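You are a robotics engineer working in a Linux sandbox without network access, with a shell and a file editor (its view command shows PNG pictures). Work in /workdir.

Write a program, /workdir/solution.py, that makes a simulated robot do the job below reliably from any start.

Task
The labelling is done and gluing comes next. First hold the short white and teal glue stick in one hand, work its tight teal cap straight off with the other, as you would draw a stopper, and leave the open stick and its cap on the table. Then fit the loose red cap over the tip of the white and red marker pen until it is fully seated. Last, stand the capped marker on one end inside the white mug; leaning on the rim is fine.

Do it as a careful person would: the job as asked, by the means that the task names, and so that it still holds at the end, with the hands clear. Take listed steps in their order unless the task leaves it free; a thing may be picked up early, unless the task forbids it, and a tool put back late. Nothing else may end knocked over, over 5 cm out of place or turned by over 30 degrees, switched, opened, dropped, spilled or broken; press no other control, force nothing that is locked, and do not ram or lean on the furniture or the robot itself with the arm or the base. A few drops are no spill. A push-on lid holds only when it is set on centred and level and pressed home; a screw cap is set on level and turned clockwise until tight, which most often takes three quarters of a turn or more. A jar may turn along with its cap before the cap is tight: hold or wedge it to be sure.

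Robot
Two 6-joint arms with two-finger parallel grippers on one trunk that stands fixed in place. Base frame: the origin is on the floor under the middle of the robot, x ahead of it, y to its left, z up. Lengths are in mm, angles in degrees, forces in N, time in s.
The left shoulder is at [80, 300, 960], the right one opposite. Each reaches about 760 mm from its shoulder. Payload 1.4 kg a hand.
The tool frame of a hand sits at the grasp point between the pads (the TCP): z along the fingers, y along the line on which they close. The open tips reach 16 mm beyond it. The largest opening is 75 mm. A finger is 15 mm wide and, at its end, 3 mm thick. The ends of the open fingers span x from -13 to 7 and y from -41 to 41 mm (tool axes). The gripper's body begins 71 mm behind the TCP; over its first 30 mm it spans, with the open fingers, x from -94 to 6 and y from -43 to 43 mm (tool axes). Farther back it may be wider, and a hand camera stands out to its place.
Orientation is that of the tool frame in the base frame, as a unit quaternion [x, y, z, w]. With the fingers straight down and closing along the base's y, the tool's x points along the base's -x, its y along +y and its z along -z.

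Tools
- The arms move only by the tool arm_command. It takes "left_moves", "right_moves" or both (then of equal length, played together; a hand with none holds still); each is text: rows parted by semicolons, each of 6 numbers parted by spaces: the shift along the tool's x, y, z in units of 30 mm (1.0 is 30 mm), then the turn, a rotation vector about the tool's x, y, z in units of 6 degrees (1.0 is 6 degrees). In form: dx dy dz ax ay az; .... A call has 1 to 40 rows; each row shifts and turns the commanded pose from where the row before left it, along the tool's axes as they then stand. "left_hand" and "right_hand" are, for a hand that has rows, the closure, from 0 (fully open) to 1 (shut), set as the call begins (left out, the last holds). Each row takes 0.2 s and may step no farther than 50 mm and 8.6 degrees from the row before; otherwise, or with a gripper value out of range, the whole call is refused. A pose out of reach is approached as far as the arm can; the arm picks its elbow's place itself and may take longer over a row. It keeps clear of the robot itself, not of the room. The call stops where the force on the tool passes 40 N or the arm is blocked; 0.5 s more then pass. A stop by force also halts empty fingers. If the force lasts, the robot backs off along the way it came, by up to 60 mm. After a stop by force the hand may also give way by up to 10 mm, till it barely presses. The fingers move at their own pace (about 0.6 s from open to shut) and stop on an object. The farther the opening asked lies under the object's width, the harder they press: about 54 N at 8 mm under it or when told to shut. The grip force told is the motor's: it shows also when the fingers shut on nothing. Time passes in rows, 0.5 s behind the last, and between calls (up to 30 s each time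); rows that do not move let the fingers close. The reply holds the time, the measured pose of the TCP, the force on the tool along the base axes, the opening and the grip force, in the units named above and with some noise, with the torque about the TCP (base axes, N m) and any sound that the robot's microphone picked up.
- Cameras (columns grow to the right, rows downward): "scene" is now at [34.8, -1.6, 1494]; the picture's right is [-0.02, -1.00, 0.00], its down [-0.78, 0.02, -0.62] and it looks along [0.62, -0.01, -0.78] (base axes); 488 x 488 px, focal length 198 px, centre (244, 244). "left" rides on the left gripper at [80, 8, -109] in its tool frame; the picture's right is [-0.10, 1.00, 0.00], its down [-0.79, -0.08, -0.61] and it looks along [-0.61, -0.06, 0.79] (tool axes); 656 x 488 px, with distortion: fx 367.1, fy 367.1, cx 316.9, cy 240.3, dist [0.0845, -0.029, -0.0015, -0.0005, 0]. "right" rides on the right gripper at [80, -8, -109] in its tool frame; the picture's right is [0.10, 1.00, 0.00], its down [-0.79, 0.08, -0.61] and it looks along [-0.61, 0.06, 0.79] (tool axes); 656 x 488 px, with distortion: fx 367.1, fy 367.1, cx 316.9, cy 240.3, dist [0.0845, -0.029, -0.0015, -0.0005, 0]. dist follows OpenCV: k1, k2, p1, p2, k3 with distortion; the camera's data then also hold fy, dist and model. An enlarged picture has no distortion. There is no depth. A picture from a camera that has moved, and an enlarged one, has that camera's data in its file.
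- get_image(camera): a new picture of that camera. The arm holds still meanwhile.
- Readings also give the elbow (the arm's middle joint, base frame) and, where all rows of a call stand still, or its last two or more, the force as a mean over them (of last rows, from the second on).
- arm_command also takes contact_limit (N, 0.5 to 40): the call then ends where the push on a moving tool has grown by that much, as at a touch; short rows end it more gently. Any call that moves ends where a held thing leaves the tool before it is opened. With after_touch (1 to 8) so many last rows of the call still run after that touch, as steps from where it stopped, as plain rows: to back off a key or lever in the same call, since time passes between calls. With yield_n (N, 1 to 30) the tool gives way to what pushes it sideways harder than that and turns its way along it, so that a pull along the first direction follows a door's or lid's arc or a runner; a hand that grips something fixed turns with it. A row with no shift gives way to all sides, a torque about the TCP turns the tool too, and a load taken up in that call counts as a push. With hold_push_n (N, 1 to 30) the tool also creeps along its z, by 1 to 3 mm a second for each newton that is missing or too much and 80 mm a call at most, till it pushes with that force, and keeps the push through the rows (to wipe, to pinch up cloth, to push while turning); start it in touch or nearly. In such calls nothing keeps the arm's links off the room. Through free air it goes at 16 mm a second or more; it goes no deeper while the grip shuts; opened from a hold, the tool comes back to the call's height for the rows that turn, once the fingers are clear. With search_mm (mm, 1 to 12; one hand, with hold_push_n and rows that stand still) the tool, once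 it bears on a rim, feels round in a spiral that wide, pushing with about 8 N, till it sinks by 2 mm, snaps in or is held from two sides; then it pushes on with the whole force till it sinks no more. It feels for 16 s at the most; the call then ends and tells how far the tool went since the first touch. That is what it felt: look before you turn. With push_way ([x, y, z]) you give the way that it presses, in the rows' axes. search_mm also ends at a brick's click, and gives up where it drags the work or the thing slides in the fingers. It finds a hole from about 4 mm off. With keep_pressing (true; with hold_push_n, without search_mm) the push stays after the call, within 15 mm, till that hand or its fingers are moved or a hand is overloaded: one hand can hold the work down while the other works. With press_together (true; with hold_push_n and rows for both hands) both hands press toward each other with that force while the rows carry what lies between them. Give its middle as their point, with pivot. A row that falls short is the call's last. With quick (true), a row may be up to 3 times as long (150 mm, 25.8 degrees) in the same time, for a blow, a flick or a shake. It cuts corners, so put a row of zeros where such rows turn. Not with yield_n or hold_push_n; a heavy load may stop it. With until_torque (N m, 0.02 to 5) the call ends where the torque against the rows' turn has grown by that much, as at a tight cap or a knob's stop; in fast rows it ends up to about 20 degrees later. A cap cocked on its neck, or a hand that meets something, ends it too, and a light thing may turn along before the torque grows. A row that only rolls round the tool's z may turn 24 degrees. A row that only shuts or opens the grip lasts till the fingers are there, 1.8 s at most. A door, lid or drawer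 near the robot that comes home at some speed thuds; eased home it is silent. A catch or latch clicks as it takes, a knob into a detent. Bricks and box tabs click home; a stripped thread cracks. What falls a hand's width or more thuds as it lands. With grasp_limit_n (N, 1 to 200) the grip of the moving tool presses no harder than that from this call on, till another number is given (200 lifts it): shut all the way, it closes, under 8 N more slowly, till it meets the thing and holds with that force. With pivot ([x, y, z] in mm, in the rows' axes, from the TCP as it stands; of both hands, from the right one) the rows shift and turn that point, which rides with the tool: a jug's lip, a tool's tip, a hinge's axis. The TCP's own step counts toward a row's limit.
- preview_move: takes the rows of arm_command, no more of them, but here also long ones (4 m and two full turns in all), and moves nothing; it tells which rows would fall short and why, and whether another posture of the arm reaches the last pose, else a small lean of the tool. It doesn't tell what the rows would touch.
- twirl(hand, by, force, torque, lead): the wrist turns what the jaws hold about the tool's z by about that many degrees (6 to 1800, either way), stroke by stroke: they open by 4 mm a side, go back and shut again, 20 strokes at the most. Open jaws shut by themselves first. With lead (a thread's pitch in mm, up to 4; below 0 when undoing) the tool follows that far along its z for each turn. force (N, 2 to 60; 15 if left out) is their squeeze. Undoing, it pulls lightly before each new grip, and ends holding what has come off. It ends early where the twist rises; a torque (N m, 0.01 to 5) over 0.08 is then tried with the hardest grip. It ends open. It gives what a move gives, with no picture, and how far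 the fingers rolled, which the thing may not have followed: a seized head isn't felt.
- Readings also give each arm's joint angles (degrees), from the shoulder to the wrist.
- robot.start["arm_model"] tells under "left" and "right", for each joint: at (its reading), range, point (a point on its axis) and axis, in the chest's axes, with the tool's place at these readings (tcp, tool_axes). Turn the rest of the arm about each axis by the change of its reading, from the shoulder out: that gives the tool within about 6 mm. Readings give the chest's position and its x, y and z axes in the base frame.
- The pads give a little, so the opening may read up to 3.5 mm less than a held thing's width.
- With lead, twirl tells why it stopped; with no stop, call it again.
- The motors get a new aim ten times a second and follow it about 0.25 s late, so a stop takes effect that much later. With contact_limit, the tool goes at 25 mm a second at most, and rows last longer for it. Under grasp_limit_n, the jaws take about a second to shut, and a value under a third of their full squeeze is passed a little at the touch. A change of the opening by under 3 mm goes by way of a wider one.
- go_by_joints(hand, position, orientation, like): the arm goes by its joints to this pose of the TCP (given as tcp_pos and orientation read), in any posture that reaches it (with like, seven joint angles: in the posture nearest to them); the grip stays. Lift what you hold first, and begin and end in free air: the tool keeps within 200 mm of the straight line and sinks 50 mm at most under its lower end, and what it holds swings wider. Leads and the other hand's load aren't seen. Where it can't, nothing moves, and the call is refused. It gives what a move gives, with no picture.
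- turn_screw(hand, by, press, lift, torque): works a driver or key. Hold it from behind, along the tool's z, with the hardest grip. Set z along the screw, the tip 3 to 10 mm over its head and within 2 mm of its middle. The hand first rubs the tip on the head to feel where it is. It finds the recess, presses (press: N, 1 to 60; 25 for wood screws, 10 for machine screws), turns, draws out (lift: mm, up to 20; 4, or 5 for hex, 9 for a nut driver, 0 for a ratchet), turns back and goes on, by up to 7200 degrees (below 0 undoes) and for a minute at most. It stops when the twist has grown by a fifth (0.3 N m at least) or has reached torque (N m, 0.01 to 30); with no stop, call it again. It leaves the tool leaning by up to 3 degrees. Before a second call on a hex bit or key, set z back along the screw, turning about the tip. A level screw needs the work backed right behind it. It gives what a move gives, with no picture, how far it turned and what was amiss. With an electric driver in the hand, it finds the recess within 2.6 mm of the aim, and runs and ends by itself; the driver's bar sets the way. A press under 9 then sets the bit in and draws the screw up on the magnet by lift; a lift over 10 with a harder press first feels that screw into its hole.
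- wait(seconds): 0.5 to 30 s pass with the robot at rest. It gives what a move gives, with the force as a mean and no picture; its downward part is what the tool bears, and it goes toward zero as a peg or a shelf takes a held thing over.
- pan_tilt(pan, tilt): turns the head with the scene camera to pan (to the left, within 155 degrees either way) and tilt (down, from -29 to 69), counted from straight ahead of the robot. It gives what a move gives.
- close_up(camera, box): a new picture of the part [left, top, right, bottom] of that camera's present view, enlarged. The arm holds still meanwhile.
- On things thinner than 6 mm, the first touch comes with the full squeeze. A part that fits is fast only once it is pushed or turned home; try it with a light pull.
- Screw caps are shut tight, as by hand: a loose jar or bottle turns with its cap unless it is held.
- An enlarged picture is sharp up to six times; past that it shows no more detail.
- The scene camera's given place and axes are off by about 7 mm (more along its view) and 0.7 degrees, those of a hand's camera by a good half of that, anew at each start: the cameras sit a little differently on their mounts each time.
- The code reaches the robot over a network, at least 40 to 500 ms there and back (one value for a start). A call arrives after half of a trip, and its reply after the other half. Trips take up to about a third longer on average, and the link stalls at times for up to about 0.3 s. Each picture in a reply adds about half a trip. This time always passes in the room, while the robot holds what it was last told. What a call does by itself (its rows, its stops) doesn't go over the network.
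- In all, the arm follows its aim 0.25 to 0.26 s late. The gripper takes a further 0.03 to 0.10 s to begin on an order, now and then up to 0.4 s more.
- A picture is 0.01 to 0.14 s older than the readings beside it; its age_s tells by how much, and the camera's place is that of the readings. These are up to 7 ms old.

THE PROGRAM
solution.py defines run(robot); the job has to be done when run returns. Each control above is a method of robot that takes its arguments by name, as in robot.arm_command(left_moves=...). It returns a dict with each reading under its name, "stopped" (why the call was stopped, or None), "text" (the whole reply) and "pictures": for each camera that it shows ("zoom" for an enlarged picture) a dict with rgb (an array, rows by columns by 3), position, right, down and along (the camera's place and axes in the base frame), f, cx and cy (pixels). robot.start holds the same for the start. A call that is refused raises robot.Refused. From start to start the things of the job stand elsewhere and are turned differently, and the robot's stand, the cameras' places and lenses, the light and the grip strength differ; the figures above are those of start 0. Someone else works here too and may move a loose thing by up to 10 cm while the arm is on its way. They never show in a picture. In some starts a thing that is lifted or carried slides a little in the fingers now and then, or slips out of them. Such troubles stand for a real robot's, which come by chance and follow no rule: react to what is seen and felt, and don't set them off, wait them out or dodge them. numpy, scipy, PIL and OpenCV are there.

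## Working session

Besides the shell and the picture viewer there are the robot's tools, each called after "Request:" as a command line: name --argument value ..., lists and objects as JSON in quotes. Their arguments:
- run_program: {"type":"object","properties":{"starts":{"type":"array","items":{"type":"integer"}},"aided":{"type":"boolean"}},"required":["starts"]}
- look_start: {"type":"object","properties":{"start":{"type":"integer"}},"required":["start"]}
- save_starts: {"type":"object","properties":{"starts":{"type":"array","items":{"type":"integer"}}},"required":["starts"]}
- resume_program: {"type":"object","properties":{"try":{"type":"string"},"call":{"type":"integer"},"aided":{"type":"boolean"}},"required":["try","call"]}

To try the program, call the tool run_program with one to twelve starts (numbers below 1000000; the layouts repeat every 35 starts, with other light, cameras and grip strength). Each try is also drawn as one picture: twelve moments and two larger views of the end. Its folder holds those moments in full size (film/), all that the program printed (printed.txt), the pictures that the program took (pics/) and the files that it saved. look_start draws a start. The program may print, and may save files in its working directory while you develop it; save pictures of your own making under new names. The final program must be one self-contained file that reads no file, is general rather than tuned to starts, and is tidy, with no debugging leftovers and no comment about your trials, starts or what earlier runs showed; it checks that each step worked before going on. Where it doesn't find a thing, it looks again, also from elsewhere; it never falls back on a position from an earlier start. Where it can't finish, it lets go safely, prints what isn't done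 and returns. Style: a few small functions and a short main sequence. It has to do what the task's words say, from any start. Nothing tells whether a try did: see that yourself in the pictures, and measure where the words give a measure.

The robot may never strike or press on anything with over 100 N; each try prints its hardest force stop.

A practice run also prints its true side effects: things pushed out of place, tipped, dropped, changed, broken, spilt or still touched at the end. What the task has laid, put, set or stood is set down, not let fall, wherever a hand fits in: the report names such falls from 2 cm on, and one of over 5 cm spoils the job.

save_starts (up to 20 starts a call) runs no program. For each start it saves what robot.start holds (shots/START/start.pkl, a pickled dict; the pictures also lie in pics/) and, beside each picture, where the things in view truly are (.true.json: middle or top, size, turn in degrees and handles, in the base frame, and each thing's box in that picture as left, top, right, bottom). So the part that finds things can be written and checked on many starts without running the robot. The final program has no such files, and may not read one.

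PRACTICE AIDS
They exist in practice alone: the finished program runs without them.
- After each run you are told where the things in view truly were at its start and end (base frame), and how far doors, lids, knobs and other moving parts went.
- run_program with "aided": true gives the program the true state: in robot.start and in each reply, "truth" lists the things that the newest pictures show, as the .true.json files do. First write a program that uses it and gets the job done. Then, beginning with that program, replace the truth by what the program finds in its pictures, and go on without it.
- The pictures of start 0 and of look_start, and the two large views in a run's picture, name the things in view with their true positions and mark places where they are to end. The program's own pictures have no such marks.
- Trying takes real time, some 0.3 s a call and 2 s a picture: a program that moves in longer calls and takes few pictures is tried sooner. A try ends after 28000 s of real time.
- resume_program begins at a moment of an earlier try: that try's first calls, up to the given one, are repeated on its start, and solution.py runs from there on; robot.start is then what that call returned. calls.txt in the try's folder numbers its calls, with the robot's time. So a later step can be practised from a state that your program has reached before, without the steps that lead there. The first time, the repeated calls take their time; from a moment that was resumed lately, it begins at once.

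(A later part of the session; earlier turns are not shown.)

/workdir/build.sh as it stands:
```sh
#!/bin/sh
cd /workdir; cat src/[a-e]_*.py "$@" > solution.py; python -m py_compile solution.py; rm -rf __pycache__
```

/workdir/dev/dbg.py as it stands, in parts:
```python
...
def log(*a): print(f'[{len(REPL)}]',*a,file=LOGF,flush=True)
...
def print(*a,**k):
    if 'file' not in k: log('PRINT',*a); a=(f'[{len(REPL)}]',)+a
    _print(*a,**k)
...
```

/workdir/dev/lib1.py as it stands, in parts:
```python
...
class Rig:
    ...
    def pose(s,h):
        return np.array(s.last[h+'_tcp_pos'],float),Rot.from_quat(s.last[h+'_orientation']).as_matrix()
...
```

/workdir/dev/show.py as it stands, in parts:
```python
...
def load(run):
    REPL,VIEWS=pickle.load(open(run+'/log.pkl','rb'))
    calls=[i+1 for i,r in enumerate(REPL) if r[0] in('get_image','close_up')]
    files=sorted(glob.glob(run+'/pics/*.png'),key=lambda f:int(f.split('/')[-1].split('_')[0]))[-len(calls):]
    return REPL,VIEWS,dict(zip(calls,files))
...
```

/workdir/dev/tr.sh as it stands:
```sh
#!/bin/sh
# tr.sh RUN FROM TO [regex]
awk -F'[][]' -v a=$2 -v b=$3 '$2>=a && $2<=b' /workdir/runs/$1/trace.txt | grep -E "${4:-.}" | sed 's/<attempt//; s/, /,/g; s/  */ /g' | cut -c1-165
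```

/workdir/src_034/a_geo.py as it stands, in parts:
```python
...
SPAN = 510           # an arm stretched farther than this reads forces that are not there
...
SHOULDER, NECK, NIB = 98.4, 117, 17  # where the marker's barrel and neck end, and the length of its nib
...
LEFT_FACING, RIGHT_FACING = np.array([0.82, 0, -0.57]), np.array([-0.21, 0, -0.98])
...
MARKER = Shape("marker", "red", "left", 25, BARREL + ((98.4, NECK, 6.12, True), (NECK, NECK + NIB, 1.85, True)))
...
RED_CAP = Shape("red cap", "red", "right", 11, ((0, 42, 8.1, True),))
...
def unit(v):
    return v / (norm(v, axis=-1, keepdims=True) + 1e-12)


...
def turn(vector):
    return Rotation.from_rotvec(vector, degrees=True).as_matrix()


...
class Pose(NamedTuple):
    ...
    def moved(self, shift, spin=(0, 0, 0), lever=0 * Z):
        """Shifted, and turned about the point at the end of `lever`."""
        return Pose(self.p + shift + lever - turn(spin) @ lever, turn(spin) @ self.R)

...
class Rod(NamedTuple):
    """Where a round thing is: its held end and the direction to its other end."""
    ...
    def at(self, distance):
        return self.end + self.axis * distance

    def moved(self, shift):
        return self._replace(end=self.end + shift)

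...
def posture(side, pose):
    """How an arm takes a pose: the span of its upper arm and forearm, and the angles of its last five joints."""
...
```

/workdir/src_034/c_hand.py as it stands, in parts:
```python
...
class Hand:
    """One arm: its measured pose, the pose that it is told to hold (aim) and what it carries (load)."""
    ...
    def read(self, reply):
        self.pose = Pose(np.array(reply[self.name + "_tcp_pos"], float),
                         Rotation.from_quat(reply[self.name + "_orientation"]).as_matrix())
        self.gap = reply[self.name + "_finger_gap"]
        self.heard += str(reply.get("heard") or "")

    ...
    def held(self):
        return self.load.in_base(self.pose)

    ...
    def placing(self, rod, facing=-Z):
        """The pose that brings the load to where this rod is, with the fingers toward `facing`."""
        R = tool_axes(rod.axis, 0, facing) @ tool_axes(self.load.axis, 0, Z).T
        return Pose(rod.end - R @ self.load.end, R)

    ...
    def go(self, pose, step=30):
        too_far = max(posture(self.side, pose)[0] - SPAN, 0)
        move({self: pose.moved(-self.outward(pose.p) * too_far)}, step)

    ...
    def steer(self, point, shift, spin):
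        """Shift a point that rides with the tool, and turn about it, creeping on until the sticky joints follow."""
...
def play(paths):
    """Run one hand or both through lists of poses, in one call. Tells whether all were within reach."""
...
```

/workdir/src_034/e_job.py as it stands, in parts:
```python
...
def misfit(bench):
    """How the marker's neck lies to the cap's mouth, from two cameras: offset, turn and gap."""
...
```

```bash
cd /workdir && dev/tr.sh 034_start125 160 330 'MISFIT|PRINT|STRAIN|LOAD|EXTRA|MEET' | cut -c1-130;  dev/tr.sh 034_start125 222 249 'mv' | sed 's/<press_cap_on<cap_marker//' | awk 'NR%8<2' | cut -c1-130
```

```text
[162] LOAD left marker [-26.47 -0.37 -2.43] [0.89 0.01 0.46] gap 15.6 held mid [371.74 41.97 859.68]
[162] LOAD right red cap [-7.36 0. -8.17] [0.67 0. 0.74] gap 15.9 held mid [ 370.73 -145.6 862.87]
[166] MISFIT off [-2.95 0.11 10.33] spin [13.54 -0.02 2.18] gap 57.4
[177] MISFIT off [-4.68 0.49 -7.4 ] spin [-3.38 0.8 -9.35] gap 22.4
[195] MISFIT off [ 0.41 -0.02 0.52] spin [ 0.65 0.32 -5.54] gap 22.4
[202] MISFIT off [-1.41 0.12 -3.79] spin [-1.4 0.35 -8.03] gap 3.4
[210] MISFIT off [-0.91 -0.08 1.4 ] spin [ 0.76 0.26 -6.19] gap 0.4
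[216] MISFIT off [-0.65 0.05 -1.71] spin [ 0.29 0.26 -6.45] gap 0.4
[224] MISFIT off [-1.84 -0.09 0.75] spin [ 3.08 0.34 -6.14] gap 0.4
[233] MISFIT off [-2.81 -0.18 0.53] spin [-2.04 0.53 -7.73] gap 1.9
[240] MISFIT off [-1.24 -0.04 0.01] spin [ 0.76 0.37 -6.54] gap 0.9
[244] MISFIT off [0. 0. 0.] spin [0. 0. 0.] gap -18.6
[248] EXTRA {'right hand out of reach,approached as far as the arm can': 'row 1 (row 1: joint 6 at its end (1 is at the shoulder);
[248] STRAIN False
[249] PRINT Trouble: the red cap did not snap home
[252] MEETING_POSES [array([350. ,-99. ,859.93]),array([341.6 , 24.4 ,865.59])]
[257] LOAD left marker [-26.27 -0.49 -2.7 ] [0.88 0.01 0.47] gap 15.6 held mid [349.05 41.05 867.35]
[257] LOAD right red cap [-7.36 0. -8.17] [0.67 0. 0.74] gap 15.9 held mid [ 353.8 -144.8 866.55]
[261] MISFIT off [-1.53 -0.28 14.94] spin [9.14 0.01 0.18] gap 55.4
[277] MISFIT off [-4.24 0.41 -7.14] spin [-1.12 0.72 -8.19] gap 25.4
[282] MISFIT off [-2.04 -0.02 -0.89] spin [-2.25 0.51 -6.64] gap 22.9
[300] MISFIT off [ 0.34 0.05 -0.67] spin [ 1.65 0.43 -6.6 ] gap 2.4
[310] MISFIT off [-0.89 -0.01 -0.49] spin [-2.04 0.46 -7.77] gap 0.4
[317] MISFIT off [-1.61 -0.11 0.62] spin [ 1.85 0.43 -6.7 ] gap 1.9
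[321] MISFIT off [0. 0. 0.] spin [0. 0. 0.] gap -16.1
[323] EXTRA {'right hand out of reach,approached as far as the arm can': 'row 1 (row 1: joint 6 at its end (1 is at the shoulder);
[323] STRAIN False
[324] PRINT Trouble: the red cap did not snap home
[327] MEETING_POSES [array([350. ,-99. ,859.93]),array([341.72, 24.52,865.45])]
[241] mv r enter_neck at [363.1,-77.0,860.8] lead [-1.3,2.8,-0.4] [-0.3,-0.3,0.3] F [1.5,-1.4,-2.0] gap 15.9 marg 0
[249] mv l press_cap_on<cap_marker<works at [367.0,23.5,851.0] lead [-0.3,-0.4,1.2] [-0.2,-0.1,-0.6] F [-2.7,3.8,3.7] gap 15.6 mar
[249] mv r press_cap_on<cap_marker<works at [365.1,-76.3,858.4] lead [0.0,0.3,1.0] [0.8,0.1,0.2] F [-1.9,-3.0,0.9] gap 15.9 marg 0
```

```bash
cd /workdir && grep -h "out of reach" runs/034_start125/trace.txt | head -1 | cut -c1-500; python - <<'EOF'
import glob,re,pickle,numpy as np
for f in sorted(glob.glob('src/*.py')): exec(open(f).read())
R_,_=pickle.load(open('runs/034_start125/log.pkl','rb'))
r=R_[247][2]; print(r['right_joint angles'],r['left_joint angles'],np.round(posture(-1,Pose(np.array(r['right_tcp_pos']),Rotation.from_quat(r['right_orientation']).as_matrix()))))
L,R=Hand.__new__(Hand),Hand.__new__(Hand); L.side,R.side=1,-1
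L.load=Rod(MARKER,np.array([-26,0,-4.]),unit(np.array([.86,0,.51]))); R.load=Rod(RED_CAP,np.array([-7.36,0,-8.17]),np.array([.669,0,.743]))
def lim(side,p):
    span, shoulder, elbow, pitch, yaw, roll = posture(side, p)
    v=[(SPAN - span) / 2 - 3, 118 - shoulder, 165 - elbow, 82 - abs(pitch), 88 - abs(yaw), 118 - roll]
    return min(v),'Ssepyr'[np.argmin(v)]
for yaw in (10,0,-10,-20):
    print('yaw',yaw)
    T=turn(Z*yaw); a=T@Y
    for x in (350,390,430,470):
        row=[]
        for y in range(-210,-60,30):
            rod=Rod(RED_CAP,np.array([x,y,860.]),a)
            pr=R.placing(rod); pl=L.placing(Rod(MARKER,rod.tip+a*NECK,-a),LEFT_FACING)
            mr=min(lim(-1,pr.moved(-a*b,Z*sz+X*sx)) for b,sz,sx in product((-25,55),(-7,14),(-10,12)))
            ml=min(lim(1,pl.moved(a*b,Z*sz+X*sx)) for b,sz,sx in product((0,55),(-5,5),(-7,7)))
            row.append('%3.0f%s/%3.0f%s'%(*mr,*ml))
        print(x,*row,sep='  ')
EOF
```

```text
[248]    EXTRA {'right hand out of reach, approached as far as the arm can': 'row 1 (row 1: joint 6 at its end (1 is at the shoulder); short by 4.0 mm and 1.0 degrees)'}
[13.3, 22.8, 0.0, 133.5, 4.4, 43.3, 118.0] [34.5, 27.3, 0.0, 154.6, -64.1, 85.4, 111.8] [259.  23. 133.   4.  47. 118.]
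yaw 10
350   -2p/-20r    3p/-18r    8p/-16r   13r/-14r    4r/-12e
390   -9p/-16r   -4p/-14r    1p/-12r    6p/-10r    8r/ -7r
430  -18p/-13r  -13p/-11r   -8p/ -9r   -3p/ -7r    2p/ -5r
470  -38p/-10r  -35p/ -8r  -23p/ -7r  -16p/ -5r  -11p/ -3r
yaw 0
350    7p/ -8r   13p/ -6r    6r/ -4r   -5r/ -3e  -13r/ -6e
390    2p/ -5r    8p/ -4r    7r/ -2r   -2r/  0r  -11r/  3r
430   -5p/ -3r    1p/ -1r    7p/  0r   -1r/  2r   -8r/  4r
470  -14p/ -1r   -7p/  0r   -1p/  2r    1r/  4r   -6r/  6r
yaw -10
350    8r/  1r   -2r/  3r  -13r/  4r  -21r/  7r  -28r/  5e
390    8r/  3r   -2r/  5r  -11r/  6r  -19r/  8r  -26r/ 11r
430    7r/  5r   -2r/  6r  -10r/  8r  -18r/ 10r  -24r/ 12r
470    4p/  6r   -2r/  8r  -10r/  9r  -16r/ 11r  -22r/ 13r
yaw -20
350   -9r/  8r  -19r/ 10r  -28r/ 12r  -35r/ 14r  -41r/ 17r
390  -10r/ 10r  -19r/ 12r  -27r/ 14r  -33r/ 16r  -39r/ 19r
430  -11r/ 12r  -19r/ 13r  -26r/ 15r  -32r/ 17r  -37r/ 20r
470  -12r/ 13r  -19r/ 15r  -25r/ 16r  -30r/ 19r  -35r/ 21r
```

```bash
cd /workdir && dev/tr.sh 034_start134 150 390 'MISFIT|PRINT|STRAIN|LOAD l|EXTRA|MEET' | cut -c1-110; echo; dev/tr.sh 034_start135 150 480 'MISFIT|PRINT|STRAIN|LOAD l|EXTRA|MEET' | cut -c1-90
```

```text
[153] LOAD left marker [-28.03 -0.05 -7.59] [ 0.85 -0. 0.52] gap 15.6 held mid [481.8 -45.32 751.52]
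[156] LOAD left marker [-31.83 -0.58 -2.68] [0.91 0.01 0.42] gap 15.6 held mid [474.82 -40.76 792.26]
[156] MEETING_POSES [array([490. ,-99. ,859.93]),array([480.82, 18.99,865.96])]
[161] LOAD left marker [-28.6 -0.15 -6.76] [ 0.86 -0. 0.51] gap 15.6 held mid [489.61 39.32 862.08]
[165] MISFIT off [-16.74 0.32 29.43] spin [ 4.87 -0.02 -2.64] gap 51.4
[181] MISFIT off [ 3.64 0.72 -5.77] spin [ 1.03 0.6 -6.91] gap 22.9
[193] MISFIT off [-0.84 0.05 -1.29] spin [-0.54 0.64 -7.62] gap 20.4
[211] MISFIT off [-2.44 -0.04 -1.6 ] spin [-1.29 0.55 -7.68] gap 1.9
[216] MISFIT off [-2.33 -0.08 -0.77] spin [ 0.09 0.42 -6.64] gap 1.9
[220] MISFIT off [ 1.22 -0.09 -0.92] spin [ 2.67 -0.39 4.69] gap -1.1
[236] MISFIT off [ 2.07 0.27 -0.58] spin [-0.17 0.59 -7.62] gap 0.4
[242] MISFIT off [-2.5 -0.27 0.04] spin [-1.27 0.47 -7.93] gap -1.6
[246] MISFIT off [-2.04 0.03 1.08] spin [ 2.06 -0.35 3.86] gap -1.1
[264] MISFIT off [ 0.37 0.06 -0.02] spin [ 0.12 0.88 -8.55] gap -5.6
[285] STRAIN False
[286] PRINT Trouble: the red cap did not snap home
[289] MEETING_POSES [array([490. ,-99. ,859.93]),array([482.66, 20.96,864.84])]
[294] LOAD left marker [-26.72 -0.09 -9.25] [ 0.8 -0. 0.61] gap 15.6 held mid [503.31 85.37 840.99]
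[298] MISFIT off [0. 0. 0.] spin [ 0. -0. 0.] gap -18.6
[298] PRINT Trouble: the marker's tip is not in sight
[300] MEETING_POSES [array([490. ,-99. ,859.93]),array([482.66, 22.14,864.96])]
[305] LOAD left marker [-27.13 -0.14 -8.71] [ 0.8 -0. 0.6] gap 15.6 held mid [491.62 42.84 864.91]
[309] MISFIT off [-0.53 0.34 15.36] spin [ 9.39 -0.05 0.33] gap 52.4
[319] MISFIT off [-15.97 -1.56 8.96] spin [ -3.39 0.4 -10.05] gap 22.4
[330] MISFIT off [-0.52 0. -1.13] spin [-0.17 0.03 -6.76] gap 25.9
[348] MISFIT off [-0.42 -0.01 0.23] spin [-1.81 0.03 -6.8 ] gap 0.9
[353] MISFIT off [-2.03 -0.02 0.12] spin [ 1.52 -0.16 -6.47] gap 0.9
[357] MISFIT off [0. 0. 0.] spin [ 0. -0. 0.] gap -15.1
[368] EXTRA {'heard': 'snap'}
[368] STRAIN True
[372] MISFIT off [0. 0. 0.] spin [ 0. -0. 0.] gap -18.6
[381] LOAD left capped marker [-26.81 -0.11 -9.08] [ 0.8 -0. 0.6] gap 15.6 held mid [446.81 348.97 910.64]
[385] LOAD left capped marker [-27.12 -0.29 -8.68] [0.8 0. 0.6] gap 15.6 held mid [738.39 -4.97 950.82]
[389] LOAD left capped marker [-26.98 -0.25 -8.87] [0.8 0. 0.6] gap 15.6 held mid [739.64 -17.63 941.24]

[155] LOAD left marker [-27.14 -0.1 -5.42] [ 0.87 -0. 0.5 ] gap 15.8 held mid [484.33 6.05
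[158] LOAD left marker [-30.54 -0.53 -1.17] [0.92 0. 0.4 ] gap 15.8 held mid [479.77 9.74 
[158] MEETING_POSES [array([470. ,-99. ,860.2]),array([460.62, 20.54,866.05])]
[163] LOAD left marker [-27.97 -0.16 -4.3 ] [ 0.88 -0. 0.48] gap 15.8 held mid [473.99 41.
[167] MISFIT off [ 2.47 -0.2 -27.26] spin [2.7 0.01 0.61] gap 51.9
[175] MISFIT off [1.27 0.08 2.32] spin [ 1.93 0.5 -6.42] gap 25.4
[185] MISFIT off [-0.69 -0.17 1.02] spin [-0.56 0.47 -7.4 ] gap 22.4
[193] MISFIT off [-0.33 -0.08 0.49] spin [-0.02 0.4 -5.72] gap 2.9
[202] MISFIT off [-1.27 -0.31 1.48] spin [-0.15 0.52 -7.48] gap -0.1
[208] MISFIT off [-1.23 -0.2 0.07] spin [ 0.19 0.6 -7.84] gap -0.1
[212] MISFIT off [ 3.08 -0.15 3.38] spin [-1.07 -0.03 0.23] gap -3.6
[220] MISFIT off [ 0.4 -0.12 3.75] spin [ 1.78 0.6 -6.82] gap -3.6
[227] MISFIT off [-2.31 -0.4 0.34] spin [-1.09 0.42 -7.16] gap 1.9
[231] MISFIT off [-1.36 -0.35 4.14] spin [-0.92 -0.18 2.14] gap -2.6
[249] MISFIT off [-1.91 -0.42 1.99] spin [ 2.77 0.83 -6.95] gap -2.6
[258] MISFIT off [-1.02 -0.44 2.25] spin [-3.39 0.31 -7.38] gap -0.6
[267] MISFIT off [-2.66 -0.46 0.64] spin [ 2.16 0.62 -6.02] gap 4.4
[277] MISFIT off [-0.96 -0.4 2.4 ] spin [-2.09 0.32 -7.3 ] gap -0.6
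[286] MISFIT off [-2.44 -0.44 0.44] spin [ 1.94 0.66 -6.73] gap 1.4
[290] MISFIT off [-1.33 -0.03 -0.63] spin [2.62 0.03 2.46] gap -1.1
[306] MISFIT off [-2.4 -0.52 0.99] spin [ 2.22 0.89 -7.62] gap -3.6
[314] MISFIT off [-1.72 -0.49 1.75] spin [-2.42 0.38 -7.43] gap -2.1
[325] MISFIT off [-2.83 -0.47 -0.04] spin [ 0.97 0.53 -6.42] gap 2.4
[335] MISFIT off [-2.03 -0.48 1.43] spin [-0.79 0.43 -7.11] gap 0.4
[341] MISFIT off [-2.31 -0.45 0.47] spin [-0.6 0.5 -7.55] gap -0.1
[345] MISFIT off [-0.74 -0.3 4.08] spin [ 0.4 -0.16 2.44] gap -3.6
[359] MISFIT off [-2.45 -0.52 0.91] spin [ 2.14 0.85 -7.57] gap -0.1
[366] MISFIT off [-1.99 -0.5 1.67] spin [ 0.56 0.71 -7.36] gap -1.6
[384] MISFIT off [-2.46 -0.49 0.63] spin [-0.05 0.6 -7.16] gap 0.9
[392] PRINT Trouble: the cap does not go over the marker's neck
[395] MEETING_POSES [array([ 450. ,-119. , 860.2]),array([441.97, 2.38,865.28])]
[400] LOAD left marker [-27.07 -0.59 -5.54] [0.86 0. 0.51] gap 15.8 held mid [451.94 21.49
[404] MISFIT off [ 2.9 0.08 -16.99] spin [ 1.27 0.01 -0.38] gap 50.9
[422] MISFIT off [-0.63 -0.06 -0.59] spin [ 0.96 0.3 -6.98] gap 26.4
[431] MISFIT off [-0.89 -0.13 0.88] spin [ 1.37 0.34 -7.01] gap 0.9
[449] MISFIT off [-0.23 -0.03 0.05] spin [-1.64 0.19 -7.87] gap -0.1
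[457] MISFIT off [-1.45 -0.13 -0.55] spin [-0.65 0.2 -6.49] gap 1.4
[461] MISFIT off [0. 0. 0.] spin [0. 0. 0.] gap -16.1
[471] EXTRA {'heard': 'snap'}
[471] STRAIN True
[475] MISFIT off [0. 0. 0.] spin [0. 0. 0.] gap -18.6
```

```bash
cd /workdir && cat > dev/n1.py <<'EOF'
"""entry attempts per run"""
import re,glob,sys
tot=[0,0]
for run in sorted(sum((glob.glob('runs/'+a+'_*') for a in sys.argv[1:]),[])):
    L=open(run+'/trace.txt').read().splitlines(); res=''; pend=False; n=0; last=99
    for l in L:
        if 'mv r enter_neck' in l and last<5.1: pend=True
        m=re.search(r'MISFIT.*gap (\S+)',l)
        if m:
            n+=1; last=float(m[1])
            if pend: ok=last<-5; res+='+' if ok else '-'; tot[ok]+=1; pend=False
    print(f'{run[5:8]}_{run[14:]}:{res}({n})',end=' ')
print(tot)
EOF
python dev/n1.py 029 030 033 034; cat dev/resume.py; dev/tr.sh 034_start134 283 298 'mv' | cut -c1-140; export PYTHONPATH=$PYTHONPATH:dev; python dev/j1.py 034_start134 242 246 264 298 >/dev/null
```

```text
029_100:+(5) 029_101:-+(11) 029_102:+(6) 029_103:+(6) 029_104:+(9) 029_105:--+(18) 029_106:+(8) 029_107:+(8) 029_108:+(6) 029_109:+(6) 030_110:--+(14) 030_111:+(6) 030_112:(0) 030_113:+(7) 030_114:+(5) 030_115:-(13) 030_116:+(6) 030_117:+(6) 030_118:+(9) 030_119:(0) 030_120:+(8) 030_121:+(5) 033_112:+(7) 033_115:+(6) 033_119:+(7) 033_122:++-(48) 033_123:+(6) 033_124:+(6) 033_125:-+(16) 033_126:+(9) 033_127:+(5) 033_128:+(6) 033_129:+(8) 033_130:+(6) 034_119:+(8) 034_122:+(7) 034_124:+(5) 034_125:++++++(41) 034_131:+(7) 034_132:+(7) 034_133:+(5) 034_134:--+(18) 034_135:----+(32) 034_136:+(5) 034_137:+(7) 034_138:+(5) [14, 49]
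"""resume.py 'code' RUN:CALL ...  -> solution.py that restores the hands' state (picked by the clock) and runs code"""
import sys,pickle,os,re,subprocess,numpy as np
from scipy.spatial.transform import Rotation as Ro
S={}
for a in sys.argv[2:]:
    run,c=a.split(':'); c=int(c); run='runs/'+run; REPL,VIEWS=pickle.load(open(run+'/log.pkl','rb')); r=REPL[c-1][2]
    if os.path.exists(run+'/states.pkl'): st=pickle.load(open(run+'/states.pkl','rb'))[c]
    else:
        L=[l for l in open(run+'/trace.txt') if l[0]=='[' and int(l[1:l.index(']')])<=c]; st={}
        num=lambda s:[float(x) for x in re.findall(r'-?\d+\.\d*',s)]
        for n in('left','right'):
            m=num([l for l in L if ' mv '+n[0] in l][-1]); ld=[l for l in L if 'LOAD '+n in l][-1]; v=num(ld)
            R=Ro.from_rotvec(m[6:9],degrees=True).as_matrix()@Ro.from_quat(r[n+'_orientation']).as_matrix()
            k,eye,axes=[x for x in VIEWS if REPL[x[0]-1][1].get('camera')==n][0][:3]; q=REPL[k-2][2]; Q=Ro.from_quat(q[n+'_orientation']).as_matrix()
            st[n]=dict(aim=[np.add(m[:3],m[3:6]).tolist(),R.tolist()],mount=[((eye-q[n+'_tcp_pos'])@Q).tolist(),(Q.T@axes).tolist()],load=[ld.split(n+' ')[1].split(' [')[0],v[:3],v[3:6]])
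    S[tuple(r['left_tcp_pos']+r['right_tcp_pos']+[r['clock']])]=st
open('dev/_res.py','w').write(f'''
_S={S!r}
def _run(robot):
    bench=Bench.__new__(Bench); bench.robot=robot
    bench.hands=bench.left,bench.right=left,right=Hand(robot,"left",1),Hand(robot,"right",-1)
    bench.scene=View(robot.get_image(camera="scene")); r=robot.start; bench.homes={{GLUE:np.array([450,-100,750.])}}; bench.laid=set(); bench.retries=0
    st=_S[min(_S,key=lambda k:norm(np.array(k)-np.r_[r['left_tcp_pos'],r['right_tcp_pos'],r['clock']]))]
    shapes={{s.name:s for s in globals().values() if isinstance(s,Shape)}}
    for h in bench.hands:
        s=st[h.name]; h.aim=Pose(*map(np.array,s['aim'])); h.mount=Pose(*map(np.array,s['mount']))
        h.load=s['load'] and Rod(shapes[s['load'][0]],*map(np.array,s['load'][1:]))
'''+''.join('    '+l+'\n' for l in sys.argv[1].split('\n')))
subprocess.run(['./build.sh','dev/dbg.py','dev/_res.py'])
[283] mv l strain<press_cap_on<cap_marker at [491.6,10.1,856.4] lead [-18.8,-50.9,31.8] [-6.2,-3.6,-10.2] F [-3.9,15.0,2.0] gap 15.6 marg 12
[283] mv r strain<press_cap_on<cap_marker at [497.9,-88.3,863.6] lead [-21.0,39.5,16.1] [6.4,1.1,4.8] F [0.9,-11.9,-0.9] gap 15.8 marg 28
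[284] mv l strain<press_cap_on<cap_marker at [491.8,9.2,856.6] lead [-19.4,-53.4,34.3] [-6.7,-3.9,-10.8] F [-6.9,16.8,2.2] gap 15.6 marg 12
[284] mv r strain<press_cap_on<cap_marker at [497.9,-88.3,864.0] lead [-22.3,42.0,19.0] [7.0,1.0,5.0] F [2.3,-12.4,-2.1] gap 15.8 marg 28
[285] mv l strain<press_cap_on<cap_marker at [492.6,8.5,856.2] lead [-20.7,-56.0,37.0] [-7.2,-4.3,-11.4] F [-9.3,17.4,2.4] gap 15.6 marg 12
[285] mv r strain<press_cap_on<cap_marker at [498.8,-88.6,863.8] lead [-24.5,44.9,22.1] [7.5,0.7,5.5] F [5.5,-13.6,-1.6] gap 15.8 marg 28
[286] mv l press_cap_on<cap_marker<works at [494.7,11.5,857.2] lead [-2.1,-3.0,-1.0] [-0.0,0.3,-1.0] F [-1.0,1.9,0.7] gap 15.6 marg 12
[286] mv r press_cap_on<cap_marker<works at [501.7,-94.1,865.8] lead [-2.9,5.5,-2.0] [0.8,-0.1,0.9] F [-5.0,-0.4,0.6] gap 15.8 marg 27
[288] mv l recover<works at [495.1,11.7,857.4] lead [-0.3,-0.1,-0.3] [0.0,0.1,-0.3] F [-0.1,0.9,0.3] gap 15.6 marg 12
[288] mv r recover<works at [502.6,-95.8,866.0] lead [-0.9,1.6,-0.2] [0.1,-0.3,0.4] F [0.0,-0.6,-0.3] gap 15.8 marg 27
[289] mv l recover<works at [483.1,20.4,875.9] lead [11.7,41.2,-18.8] [4.2,2.4,6.4] F [4.1,-12.2,-2.6] gap 15.6 marg 16
[289] mv r recover<works at [489.8,-107.0,884.4] lead [11.9,-37.2,-18.6] [-4.0,-1.3,-2.6] F [1.7,10.1,0.5] gap 15.8 marg 18
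[290] mv r travel<cap_marker<works at [502.0,-145.1,878.4] lead [-12.2,38.1,16.6] [3.1,0.5,3.4] F [-3.0,0.2,0.1] gap 15.8 marg 16
[290] mv l travel<cap_marker<works at [493.7,61.2,870.7] lead [-10.6,-40.8,25.7] [-3.9,-3.3,-6.7] F [1.2,0.1,-1.8] gap 15.6 marg 15
[291] mv r travel<cap_marker<works at [498.9,-189.2,878.3] lead [-8.9,35.2,16.7] [3.2,0.5,2.6] F [5.1,0.7,-0.3] gap 15.8 marg 29
[291] mv l travel<cap_marker<works at [490.5,119.4,881.9] lead [-7.8,-38.4,17.9] [-4.1,-2.4,-6.8] F [3.5,-1.2,-2.9] gap 15.6 marg 18
[292] mv r travel<cap_marker<works at [501.4,-192.0,853.9] lead [-11.4,38.0,6.0] [3.3,1.5,2.8] F [1.3,0.0,1.1] gap 15.8 marg 29
[292] mv l travel<cap_marker<works at [488.1,121.9,851.9] lead [-5.4,-40.9,12.9] [-4.0,-2.5,-6.8] F [0.6,-1.1,2.4] gap 15.6 marg 18
[295] mv l cap_marker<works at [507.8,29.9,835.3] lead [-12.2,-45.8,21.8] [-4.6,-2.1,-6.4] F [-2.7,2.5,2.2] gap 15.6 marg 12
```

View /workdir/v/m.png

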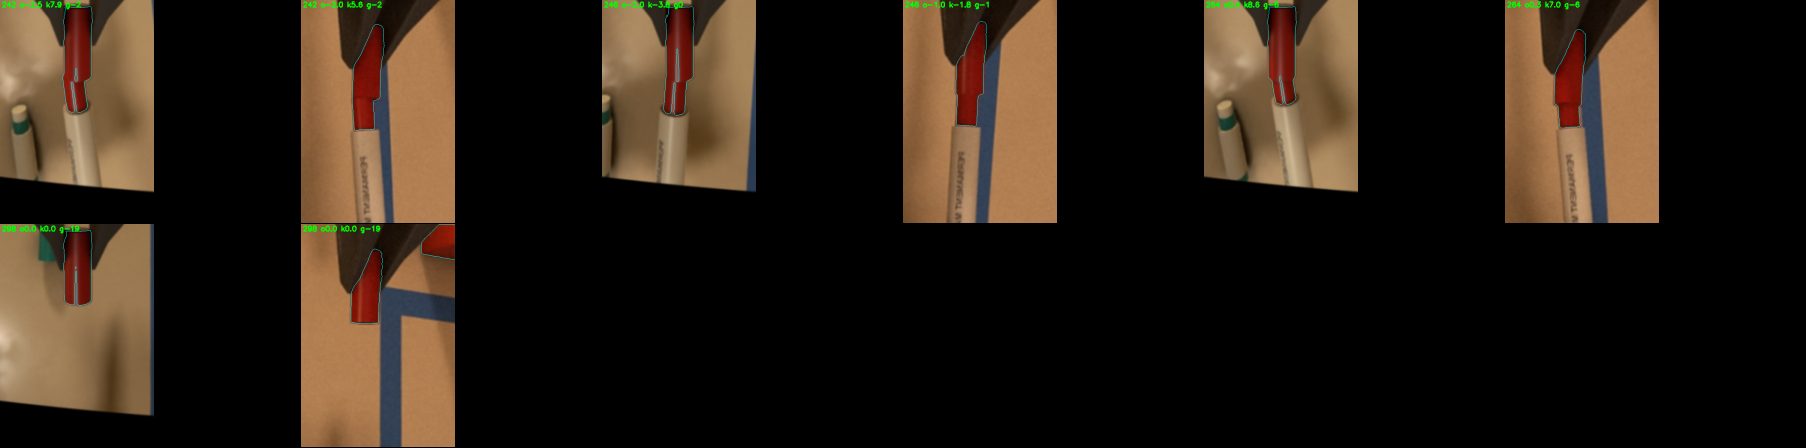

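```bash
cd /workdir && dev/tr.sh 034_start134 242 285 'mv r|STEER' | sed 's/<press_cap_on<cap_marker//' | cut -c1-125 | sed -n '1,4p;8p;12p;16p;20p'; dev/tr.sh 034_start135 200 232 'mv r|STEER' | sed 's/<press_cap_on<cap_marker//' | cut -c1-125; head -30 dev/e4.py
```

```text
[243] mv r enter_neck at [490.8,-89.1,868.6] lead [-4.8,14.7,4.0] [0.7,-0.8,2.0] F [2.0,-4.6,-1.0] gap 15.8 marg 12
[261] STEER [ 0.06 -2.04 0.88] calls 15 left [-0.87 0.54 1.17] lead [ 6.28 -5.62 -16.31] L [487.6,29.4,860.8]
[266] mv r strain at [497.4,-91.3,864.7] lead [6.1,-2.6,-13.6] [-2.5,-1.3,-0.7] F [0.3,-0.1,1.8] gap 15.8 marg 28
[267] mv r strain at [497.7,-90.7,863.9] lead [5.7,-0.4,-10.3] [-2.1,-1.5,-0.2] F [-0.9,-0.7,1.5] gap 15.8 marg 28
[271] mv r strain at [497.7,-88.3,864.9] lead [0.0,7.7,-2.5] [-0.7,-1.0,0.6] F [3.7,-3.6,-0.1] gap 15.8 marg 28
[275] mv r strain at [498.5,-86.3,867.4] lead [-3.4,16.8,1.8] [0.7,-1.4,2.0] F [-3.4,-5.1,0.3] gap 15.8 marg 27
[279] mv r strain at [498.6,-87.5,866.1] lead [-15.6,28.4,3.3] [3.5,0.7,3.8] F [-0.3,-8.4,0.2] gap 15.8 marg 28
[283] mv r strain at [497.9,-88.3,863.6] lead [-21.0,39.5,16.1] [6.4,1.1,4.8] F [0.9,-11.9,-0.9] gap 15.8 marg 28
[205] STEER [ 0.7 -1.4 1.4] calls 3 left [ 0.35 -0.11 0.19] lead [ 0.95 -0.41 -2.85] L [461.9,20.8,869.4]
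[209] mv r enter_neck at [476.5,-93.2,826.8] lead [-0.5,10.8,8.8] [0.7,-0.8,1.1] F [3.2,-3.7,-3.2] gap 16.0 marg 19
[217] STEER [ 5.55 -4.7 3.18] calls 5 left [-0.03 -0.07 -0.35] lead [-0.92 0.45 -4.47] L [463.5,24.0,867.1]
[224] STEER [ 2.91 -4.65 3.38] calls 4 left [-0.04 -0.07 -0.25] lead [ 5. 0.19 -2.79] L [463.3,23.3,867.0]
[228] mv r enter_neck at [483.3,-90.3,823.8] lead [0.3,11.7,8.2] [0.7,-1.3,1.1] F [1.9,-4.2,-2.4] gap 16.0 marg 18
def zoom(robot, scene, point, half):
    (u, v), k = scene.project(point), half * scene.f / scene.depth(point)
    return View(robot.close_up(camera="scene", box=[int(x) for x in (u - k, v - k, u + k, v + k)]))
def measure(robot, scene, L, R):
    rows, offs, angs = [], [], []
    for v in (R.look(), zoom(robot, scene, R.held.at(60), 120)):
        cap = spot(v, R.held, least=.25); pen = spot(v, L.held, least=.25)
        n = unit(np.cross(cap.at(42) - v.eye, cap.axis))
        rows.append(unit(across(n, R.held.axis))); offs.append(n @ (pen.at(117) - cap.at(42))); angs.append(-unit(np.cross(pen.at(117) - v.eye, -pen.axis)) @ cap.axis)
    a, b = (v.ray(v.project(p)) * v.depth(R.held.at(42)) for p in (cap.at(42), pen.at(117)))
    A = np.array(rows + [R.held.axis])
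    off, ang = np.linalg.solve(A, offs + [0]), np.linalg.solve(A, angs + [0])
    gap = (b - a) @ R.held.axis
    log('MEAS off', off, 'ang', np.degrees(ang), 'gap %.1f' % gap)
    return off, np.degrees(np.cross(R.held.axis, ang)), gap
def restore(robot, path):
    L, R = Hand(robot, 'left', 1), Hand(robot, 'right', -1)
    for h, sh, (a, m, l) in zip((L, R), (MARKER, RED_CAP), pickle.load(open(path, 'rb'))):
        h.aim, h.mount, h.load = Pose(*a), Pose(*m), Rod(sh, *l)
    return L, R, View(robot.get_image(camera='scene'))

def wiggle(hand, goal, axis, radii):
    a = unit(across(Z, axis))
    play({hand: [goal.moved(turn(axis * 60 * i) @ a * r) for i, r in enumerate(radii)]})
def strain(start, way, sound, steps=14):
    for i in range(steps):
        drift = across(sum(h.pose.p - start[h].p for h in start) / 2, unit(way))
        r = move({h: h.aim.moved(-h.side * way - drift, 1.3*turn_between(h.pose.R, start[h].R)) for h in start}, 3)
        if sound in str(r.get('heard')): break
    log('STRAIN', i, r.get('heard'), r['left_wrist_force'], r['right_wrist_force'], [(h.aim.p-h.pose.p).round(1) for h in start])
```

```bash
cd /workdir && export PYTHONPATH=$PYTHONPATH:dev && cat > dev/x1.txt <<'EOF'
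def align(side, slant):
    for _ in range(9):
        offset, spin, gap = misfit(bench)
        if gap < -5: return None
        offset, spin = offset + X * side, spin + Z * slant
        axis, mouth = turn(spin) @ right.held.axis, right.held.at(right.load.length + max(gap, 0))
        if gap > NIB and max(norm(offset), norm(spin)) > 3: right.steer(mouth, offset + axis * (gap - NIB - 6), spin)
        elif gap > 5 or norm(offset) > 1.6 or norm(spin) > 3: right.steer(mouth, offset + axis * (gap - 2), spin)
        else: return offset, axis, mouth - right.pose.p, gap
def ramp(*st, n=8): return [v for a, b in zip(st, st[1:]) for v in np.linspace(a, b, n)]
def A(axis, lever, gap):
    return [right.aim.moved(axis * p - X * s, -Z * t, lever) for p, s, t in ramp((0, 0, 0), (gap + 9, 0, 0), (gap + 11, 9, 0), (gap + 17, 5, 7), (gap + 22, 3, 7))]
def B(axis, lever, gap):
    return [right.aim.moved(axis * p - X * s + Z * d * np.sin(i * np.pi / 3), -Z * t, lever) for i, (p, s, t, d) in enumerate(ramp((0, 0, 0, 0), (gap + 10, 0, 0, 0), (gap + 12, 3, 0, 6), (gap + 13, 6, 0, 6), (gap + 14, 9, 0, 6), (gap + 17, 5, 7, 4), (gap + 22, 3, 7, 0)))]
def C(axis, lever, gap):
    return [right.aim.moved(axis * p, turn(axis * 30 * i) @ Z * t, lever) for i, (p, t) in enumerate(ramp((0, 0), (gap + 10, 0), (gap + 12, 7), (gap + 14, 8), (gap + 16, 8), (gap + 18, 5), (gap + 20, 3), (gap + 22, 0)))]
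def D(axis, lever, gap):
    return [right.aim.moved(axis * p + turn(axis * 30 * i) @ X * -s, turn(axis * 30 * i) @ Z * t, lever) for i, (p, t, s) in enumerate(ramp((0, 0, 0), (gap + 10, 0, 0), (gap + 12, 7, 0), (gap + 14, 8, 3), (gap + 16, 8, 5), (gap + 18, 5, 5), (gap + 20, 3, 3), (gap + 22, 0, 0)))]
res = {}
for rep in range(REPS):
    for f, side, slant in VARIANTS:
        got = align(side, slant)
        if got:
            path = f(*got[1:])
            for k in range(0, len(path), 39): play({right: path[k:k + 39]})
            off, spin, gap = misfit(bench)
            res.setdefault(f.__name__, []).append(round(gap)); log('RESULT', f.__name__, got[0], 'after', off, gap)
        else: res.setdefault('x', []).append(0); gap = -15
        if 'snap' in right.heard: print('snapped'); right.heard = left.heard = ''
        left.read(robot.wait(seconds=0.5)); d0 = norm(left.pose.p - right.pose.p)
        for k in range(12):
            right.go(right.aim.moved(-right.held.axis * 6))
            left.read(REPL[-1][2])
            if norm(left.pose.p - right.pose.p) - d0 + gap > 5: break
print(res)
EOF
code=$(sed 's/REPS/6/; s/VARIANTS/((A,1.8,7),(B,1.8,7),(C,0,0),(D,0,0))/' dev/x1.txt); python dev/resume.py "$code" 034_start135:205 034_start134:213 && python -c "import solution"
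```

```text
(no output)
```

Request:
resume_program --try "034_start135" --call 205

```text
start 135: the program ran to its end; ended at 974 s after 671 calls; force stops 0; side effects: marker is still touched; marker/cap is still touched; picture: runs/035_start135/film.png
truly, at the start (base frame, mm): glue stick middle [480.0, -141.0, 760.0], turned 0.0 degrees; marker pen middle [481.0, 3.0, 758.0], turned 0.0 degrees; mug middle [746.0, 49.0, 797.0], turned 38.0 degrees; glue stick cap middle [480.0, -174.0, 760.0], turned 0.0 degrees; rechargeable cell middle [629.0, 310.0, 760.0], turned -90.0 degrees; rechargeable cell middle [663.0, 310.0, 760.0], turned 90.0 degrees; obstacle block middle [660.0, -202.0, 795.0], turned 0.0 degrees; cell tray middle [680.0, 310.0, 755.0], turned -90.0 degrees; rechargeable cell middle [697.0, 310.0, 760.0], turned -90.0 degrees; marker pen cap middle [560.0, -10.0, 771.0], turned -90.0 degrees; rechargeable cell middle [731.0, 310.0, 760.0], turned 90.0 degrees; left robot wheel middle [621.0, -594.0, 779.0], turned to -0.0 degrees (shut 0.0, open 360.0); scale middle [705.0, 515.0, 759.0], turned -90.0 degrees; wheeled robot middle [640.0, -647.0, 814.0], turned -140.0 degrees; blue usb stick middle [799.0, -186.0, 754.0], turned -174.0 degrees
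truly, at the end (base frame, mm): glue stick middle [419.0, 60.0, 761.0], turned -4.0 degrees; marker pen middle [469.0, -23.0, 844.0], turned -8.0 degrees; mug middle [746.0, 49.0, 797.0], turned 38.0 degrees; marker pen cap middle [469.0, -100.0, 836.0], turned -174.0 degrees; glue stick cap middle [476.0, -122.0, 761.0], turned -2.0 degrees; obstacle block middle [660.0, -202.0, 795.0], turned 0.0 degrees; blue usb stick middle [799.0, -186.0, 754.0], turned -174.0 degrees; rechargeable cell middle [629.0, 310.0, 760.0], turned -90.0 degrees; rechargeable cell middle [663.0, 310.0, 760.0], turned 90.0 degrees; cell tray middle [680.0, 310.0, 755.0], turned -90.0 degrees; rechargeable cell middle [697.0, 310.0, 760.0], turned -90.0 degrees; red usb stick middle [859.0, -181.0, 754.0], turned -174.0 degrees; rechargeable cell middle [731.0, 310.0, 760.0], turned 90.0 degrees
truly, parts that move: left robot wheel turns from 0 (shut) to 360 (open) degrees: -0 at the start, -0 to -0 on the way, -0 at the end
[671] {'A': [-3, -3, -3, -3, -4, -3], 'B': [-3, -19, -14, -3, -19, -14], 'C': [-3, -19, -16, -3, -3, -3], 'D': [-19, -19, -2, -3, -19, -19]}
```

```bash
cd /workdir && export PYTHONPATH=$PYTHONPATH:dev && dev/tr.sh 035_start135 0 999 'RESULT' | sed 's/RESULT //; s/\(after.*\] -*[0-9]*\).*/\1/' | grep -v " -1[0-9]$" | cut -d' ' -f2- | paste - - ; tail -1 runs/035_start135/trace.txt; python - <<'EOF'
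s=open('dev/x1.txt').read()
new='''def W(name, tilt, rad, push=0, phase=0, step=30, n=8):
    def f(axis, lever, gap):
        return [right.aim.moved(axis * (p + push * (i > 4)) + turn(axis * (step * i + phase)) @ X * -s * rad, turn(axis * step * i) @ Z * t * tilt, lever) for i, (p, t, s) in enumerate(ramp((0, 0, 0), (gap + 10, 0, 0), (gap + 12, 0.9, 0), (gap + 14, 1, 0.6), (gap + 16, 1, 1), (gap + 18, 0.6, 1), (gap + 20, 0.4, 0.6), (gap + 22, 0, 0), n=n))]
    f.__name__ = name
    return f, 0, 0
res = {}'''
open('dev/x1.txt','w').write(s.replace('res = {}',new))
EOF
code=$(sed "s/REPS/7/; s/VARIANTS/(W('t0r6',0,6),W('t8r8',8,8),W('t8r5p8',8,5,8),W('t8r5n16',8,5,n=16),W('t5r5',5,5),W('t8r5ph180',8,5,phase=180),W('t12r5',12,5))/" dev/x1.txt); python dev/resume.py "$code" 034_start135:205 034_start134:213 && python -c "import solution"
```

```text
A [ 0.37 -0.25 0.34] after [ 3.48 -0.13 3.15] -3	B [ 0.23 -0.31 1.01] after [ 3.77 -0.09 2.93] -3
C [-0.23 -0.02 0.33] after [ 2.67 -0.23 3.94] -2	A [-0.36 -0.3 0.37] after [ 3.72 -0.18 2.1 ] -2
A [ 0.45 -0.21 0.43] after [ 3.29 -0.19 3.51] -2	D [-0.69 0.02 -0.36] after [ 3.28 -0.07 -0.7 ] -2
A [-0.01 -0.35 1.17] after [ 1.3 -0.32 4.44] -3	B [ 0. -0.29 0.47] after [ 3.44 -0.18 2.27] -3
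C [-0.24 -0.04 0.42] after [ 3.63 -0.15 2.34] -3	D [-0.76 -0.03 0.32] after [ 3.3 -0.17 2.61] -3
A [ 0.04 -0.36 0.89] after [ 1.8 -0.31 4.19] -3	C [-1.27 -0.02 -0.3 ] after [ 3.94 0.01 -0.35] -2
A [-0.27 -0.35 1.12] after [ 2.92 -0.24 3.67] -2	C [-0.55 0.01 -0.23] after [ 3.71 -0.09 0.69] -2
[671] real 1213 s
```

Request:
resume_program --try "034_start135" --call 205

```text
start 135: the program ran to its end; ended at 476 s after 199 calls; force stops 0; side effects: marker is still touched; marker/cap is still touched; picture: runs/036_start135/film.png
truly, at the start (base frame, mm): glue stick middle [480.0, -141.0, 760.0], turned 0.0 degrees; marker pen middle [481.0, 3.0, 758.0], turned 0.0 degrees; mug middle [746.0, 49.0, 797.0], turned 38.0 degrees; glue stick cap middle [480.0, -174.0, 760.0], turned 0.0 degrees; rechargeable cell middle [629.0, 310.0, 760.0], turned -90.0 degrees; rechargeable cell middle [663.0, 310.0, 760.0], turned 90.0 degrees; obstacle block middle [660.0, -202.0, 795.0], turned 0.0 degrees; cell tray middle [680.0, 310.0, 755.0], turned -90.0 degrees; rechargeable cell middle [697.0, 310.0, 760.0], turned -90.0 degrees; marker pen cap middle [560.0, -10.0, 771.0], turned -90.0 degrees; rechargeable cell middle [731.0, 310.0, 760.0], turned 90.0 degrees; left robot wheel middle [621.0, -594.0, 779.0], turned to -0.0 degrees (shut 0.0, open 360.0); scale middle [705.0, 515.0, 759.0], turned -90.0 degrees; wheeled robot middle [640.0, -647.0, 814.0], turned -140.0 degrees; blue usb stick middle [799.0, -186.0, 754.0], turned -174.0 degrees
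truly, at the end (base frame, mm): glue stick middle [419.0, 60.0, 761.0], turned -4.0 degrees; marker pen middle [466.0, -25.0, 843.0], turned -9.0 degrees; mug middle [746.0, 49.0, 797.0], turned 38.0 degrees; marker pen cap middle [461.0, -85.0, 834.0], turned 176.0 degrees; glue stick cap middle [476.0, -122.0, 761.0], turned -2.0 degrees; obstacle block middle [660.0, -202.0, 795.0], turned 0.0 degrees; rechargeable cell middle [629.0, 310.0, 760.0], turned -90.0 degrees; blue usb stick middle [799.0, -186.0, 754.0], turned -174.0 degrees; rechargeable cell middle [663.0, 310.0, 760.0], turned 90.0 degrees; cell tray middle [680.0, 310.0, 755.0], turned -90.0 degrees; rechargeable cell middle [697.0, 310.0, 760.0], turned -90.0 degrees; rechargeable cell middle [731.0, 310.0, 760.0], turned 90.0 degrees; red usb stick middle [859.0, -181.0, 754.0], turned -174.0 degrees
truly, parts that move: left robot wheel turns from 0 (shut) to 360 (open) degrees: -0 at the start, -0 to -0 on the way, -0 at the end
[198] CRASH tures'}))
                              ~^^^^^^
           ~~~~~~~~~~~~^^
Refused: row 1 steps farther than a row can; nothing moved
```

Request:
resume_program --try "034_start134" --call 213

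```text
start 134: the program ran to its end; ended at 1737 s after 1170 calls; force stops 0; side effects: marker is still touched; marker/cap is still touched; picture: runs/037_start134/film.png
truly, at the start (base frame, mm): glue stick middle [480.0, -191.0, 760.0], turned 0.0 degrees; marker pen middle [481.0, -47.0, 758.0], turned 0.0 degrees; mug middle [775.0, -47.0, 797.0], turned -72.0 degrees; rechargeable cell middle [629.0, 260.0, 760.0], turned -90.0 degrees
truly, at the end (base frame, mm): glue stick middle [424.0, 57.0, 760.0], turned 179.0 degrees; marker pen middle [481.0, -19.0, 865.0], turned -4.0 degrees; mug middle [775.0, -47.0, 797.0], turned -72.0 degrees; marker pen cap middle [478.0, -94.0, 862.0], turned 177.0 degrees; glue stick cap middle [479.0, -180.0, 761.0], turned 0.0 degrees; obstacle block middle [660.0, -252.0, 795.0], turned 0.0 degrees; rechargeable cell middle [629.0, 260.0, 760.0], turned -90.0 degrees; rechargeable cell middle [663.0, 260.0, 760.0], turned 90.0 degrees; cell tray middle [680.0, 260.0, 755.0], turned -90.0 degrees; rechargeable cell middle [697.0, 260.0, 760.0], turned -90.0 degrees; blue usb stick middle [798.0, -236.0, 754.0], turned -174.0 degrees; rechargeable cell middle [731.0, 260.0, 760.0], turned 90.0 degrees; wire offcut middle [721.0, 350.0, 751.0], turned -70.0 degrees; test button middle [851.0, 231.0, 768.0], slid to -0.0 (shut 0.0, open 2.0)
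truly, parts that move: left robot wheel turns from 0 (shut) to 360 (open) degrees: -0 at the start, -0 to -0 on the way, -0 at the end; test button slides from 0 (shut) to 2 (open) mm: -0 at the start, -0 to -0 on the way, -0 at the end
[1170] {'t0r6': [-1, -1, -19, -1, -1, -19, -19], 't8r8': [-1, -19, -19, -19, -19, -19, -19], 't8r5p8': [-2, -19, -19, -19, -19, -1, -19], 't8r5n16': [-19, -19, 0, -19, -19, -19, -19], 't5r5': [-19, -19, -1, -19, -1, -19, -19], 't8r5ph180': [-19, 0, -1, -1, -19, -2, -1], 't12r5': [-16, -19, -19, -19, -19, -15, -19]}
```

```bash
cd /workdir && export PYTHONPATH=$PYTHONPATH:dev && dev/tr.sh 036_start135 0 999 'RESULT' | awk '{printf "%s %.0f, ", $3, $NF}'; grep -h "out of reach" runs/036_start135/trace.txt | cut -c60-260; grep -c "out of reach" runs/037_start134/trace.txt; python - <<'EOF'
s=open('dev/x1.txt').read()
a=s.index('def A(axis'); b=s.index('res = {}')
s=s[:a]+'''def W(name, tilt, rad, share=0, phase=0, step=36, push=22):
    def f(axis, lever, gap):
        st = list(enumerate(np.transpose([np.interp(range(1, 40), (0, 3, 9, 27, 39), v) for v in ((0, gap + 9, gap + 12, gap + push - 5, gap + push), (0, 0, 1, 1, 0), (0, 0, 0.2, 1, 0))])))
        mouth = right.pose.p + lever
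        paths = {right: [right.aim.moved(axis * p - turn(axis * (step * i + phase)) @ X * s * rad, turn(axis * step * i) @ Z * t * tilt * (1 - share), lever) for i, (p, t, s) in st]}
        if share: paths[left] = [left.aim.moved(0, -turn(axis * step * i) @ Z * t * tilt * share, left.held.at(NECK) - left.pose.p) for i, (p, t, s) in st]
        return paths
    f.__name__ = name
    return f, 0, 0
'''+s[b:]
s=s.replace('''            path = f(*got[1:])
            for k in range(0, len(path), 39): play({right: path[k:k + 39]})
''','''            play(f(*got[1:]))
''').replace('norm(offset) > 1.6 or norm(spin) > 3','norm(offset) > 2.5 or norm(spin) > 4')
open('dev/x2.txt','w').write(s)
EOF
code=$(sed "s/REPS/8/; s/VARIANTS/(W('t12r6',12,6),W('t10r9',10,9),W('t12r6split',12,6,.5),W('t14r9split',14,9,.4),W('t10r6ph45',10,6,phase=45),W('t10r6ph-45',10,6,phase=-45))/" dev/x2.txt); python dev/resume.py "$code" 034_start135:205 034_start134:213 && python -c "import solution"
```

```text
t0r6 -19, t8r8 -19, t8r5p8 -19, t8r5n16 -3, t5r5 -19, t8r5ph180 -19,  as the arm can': 'row 19 (row 19: joint 6 at its end (1 is at the shoulder); short by 3.0 mm and 3.0 degrees)'}
9
```

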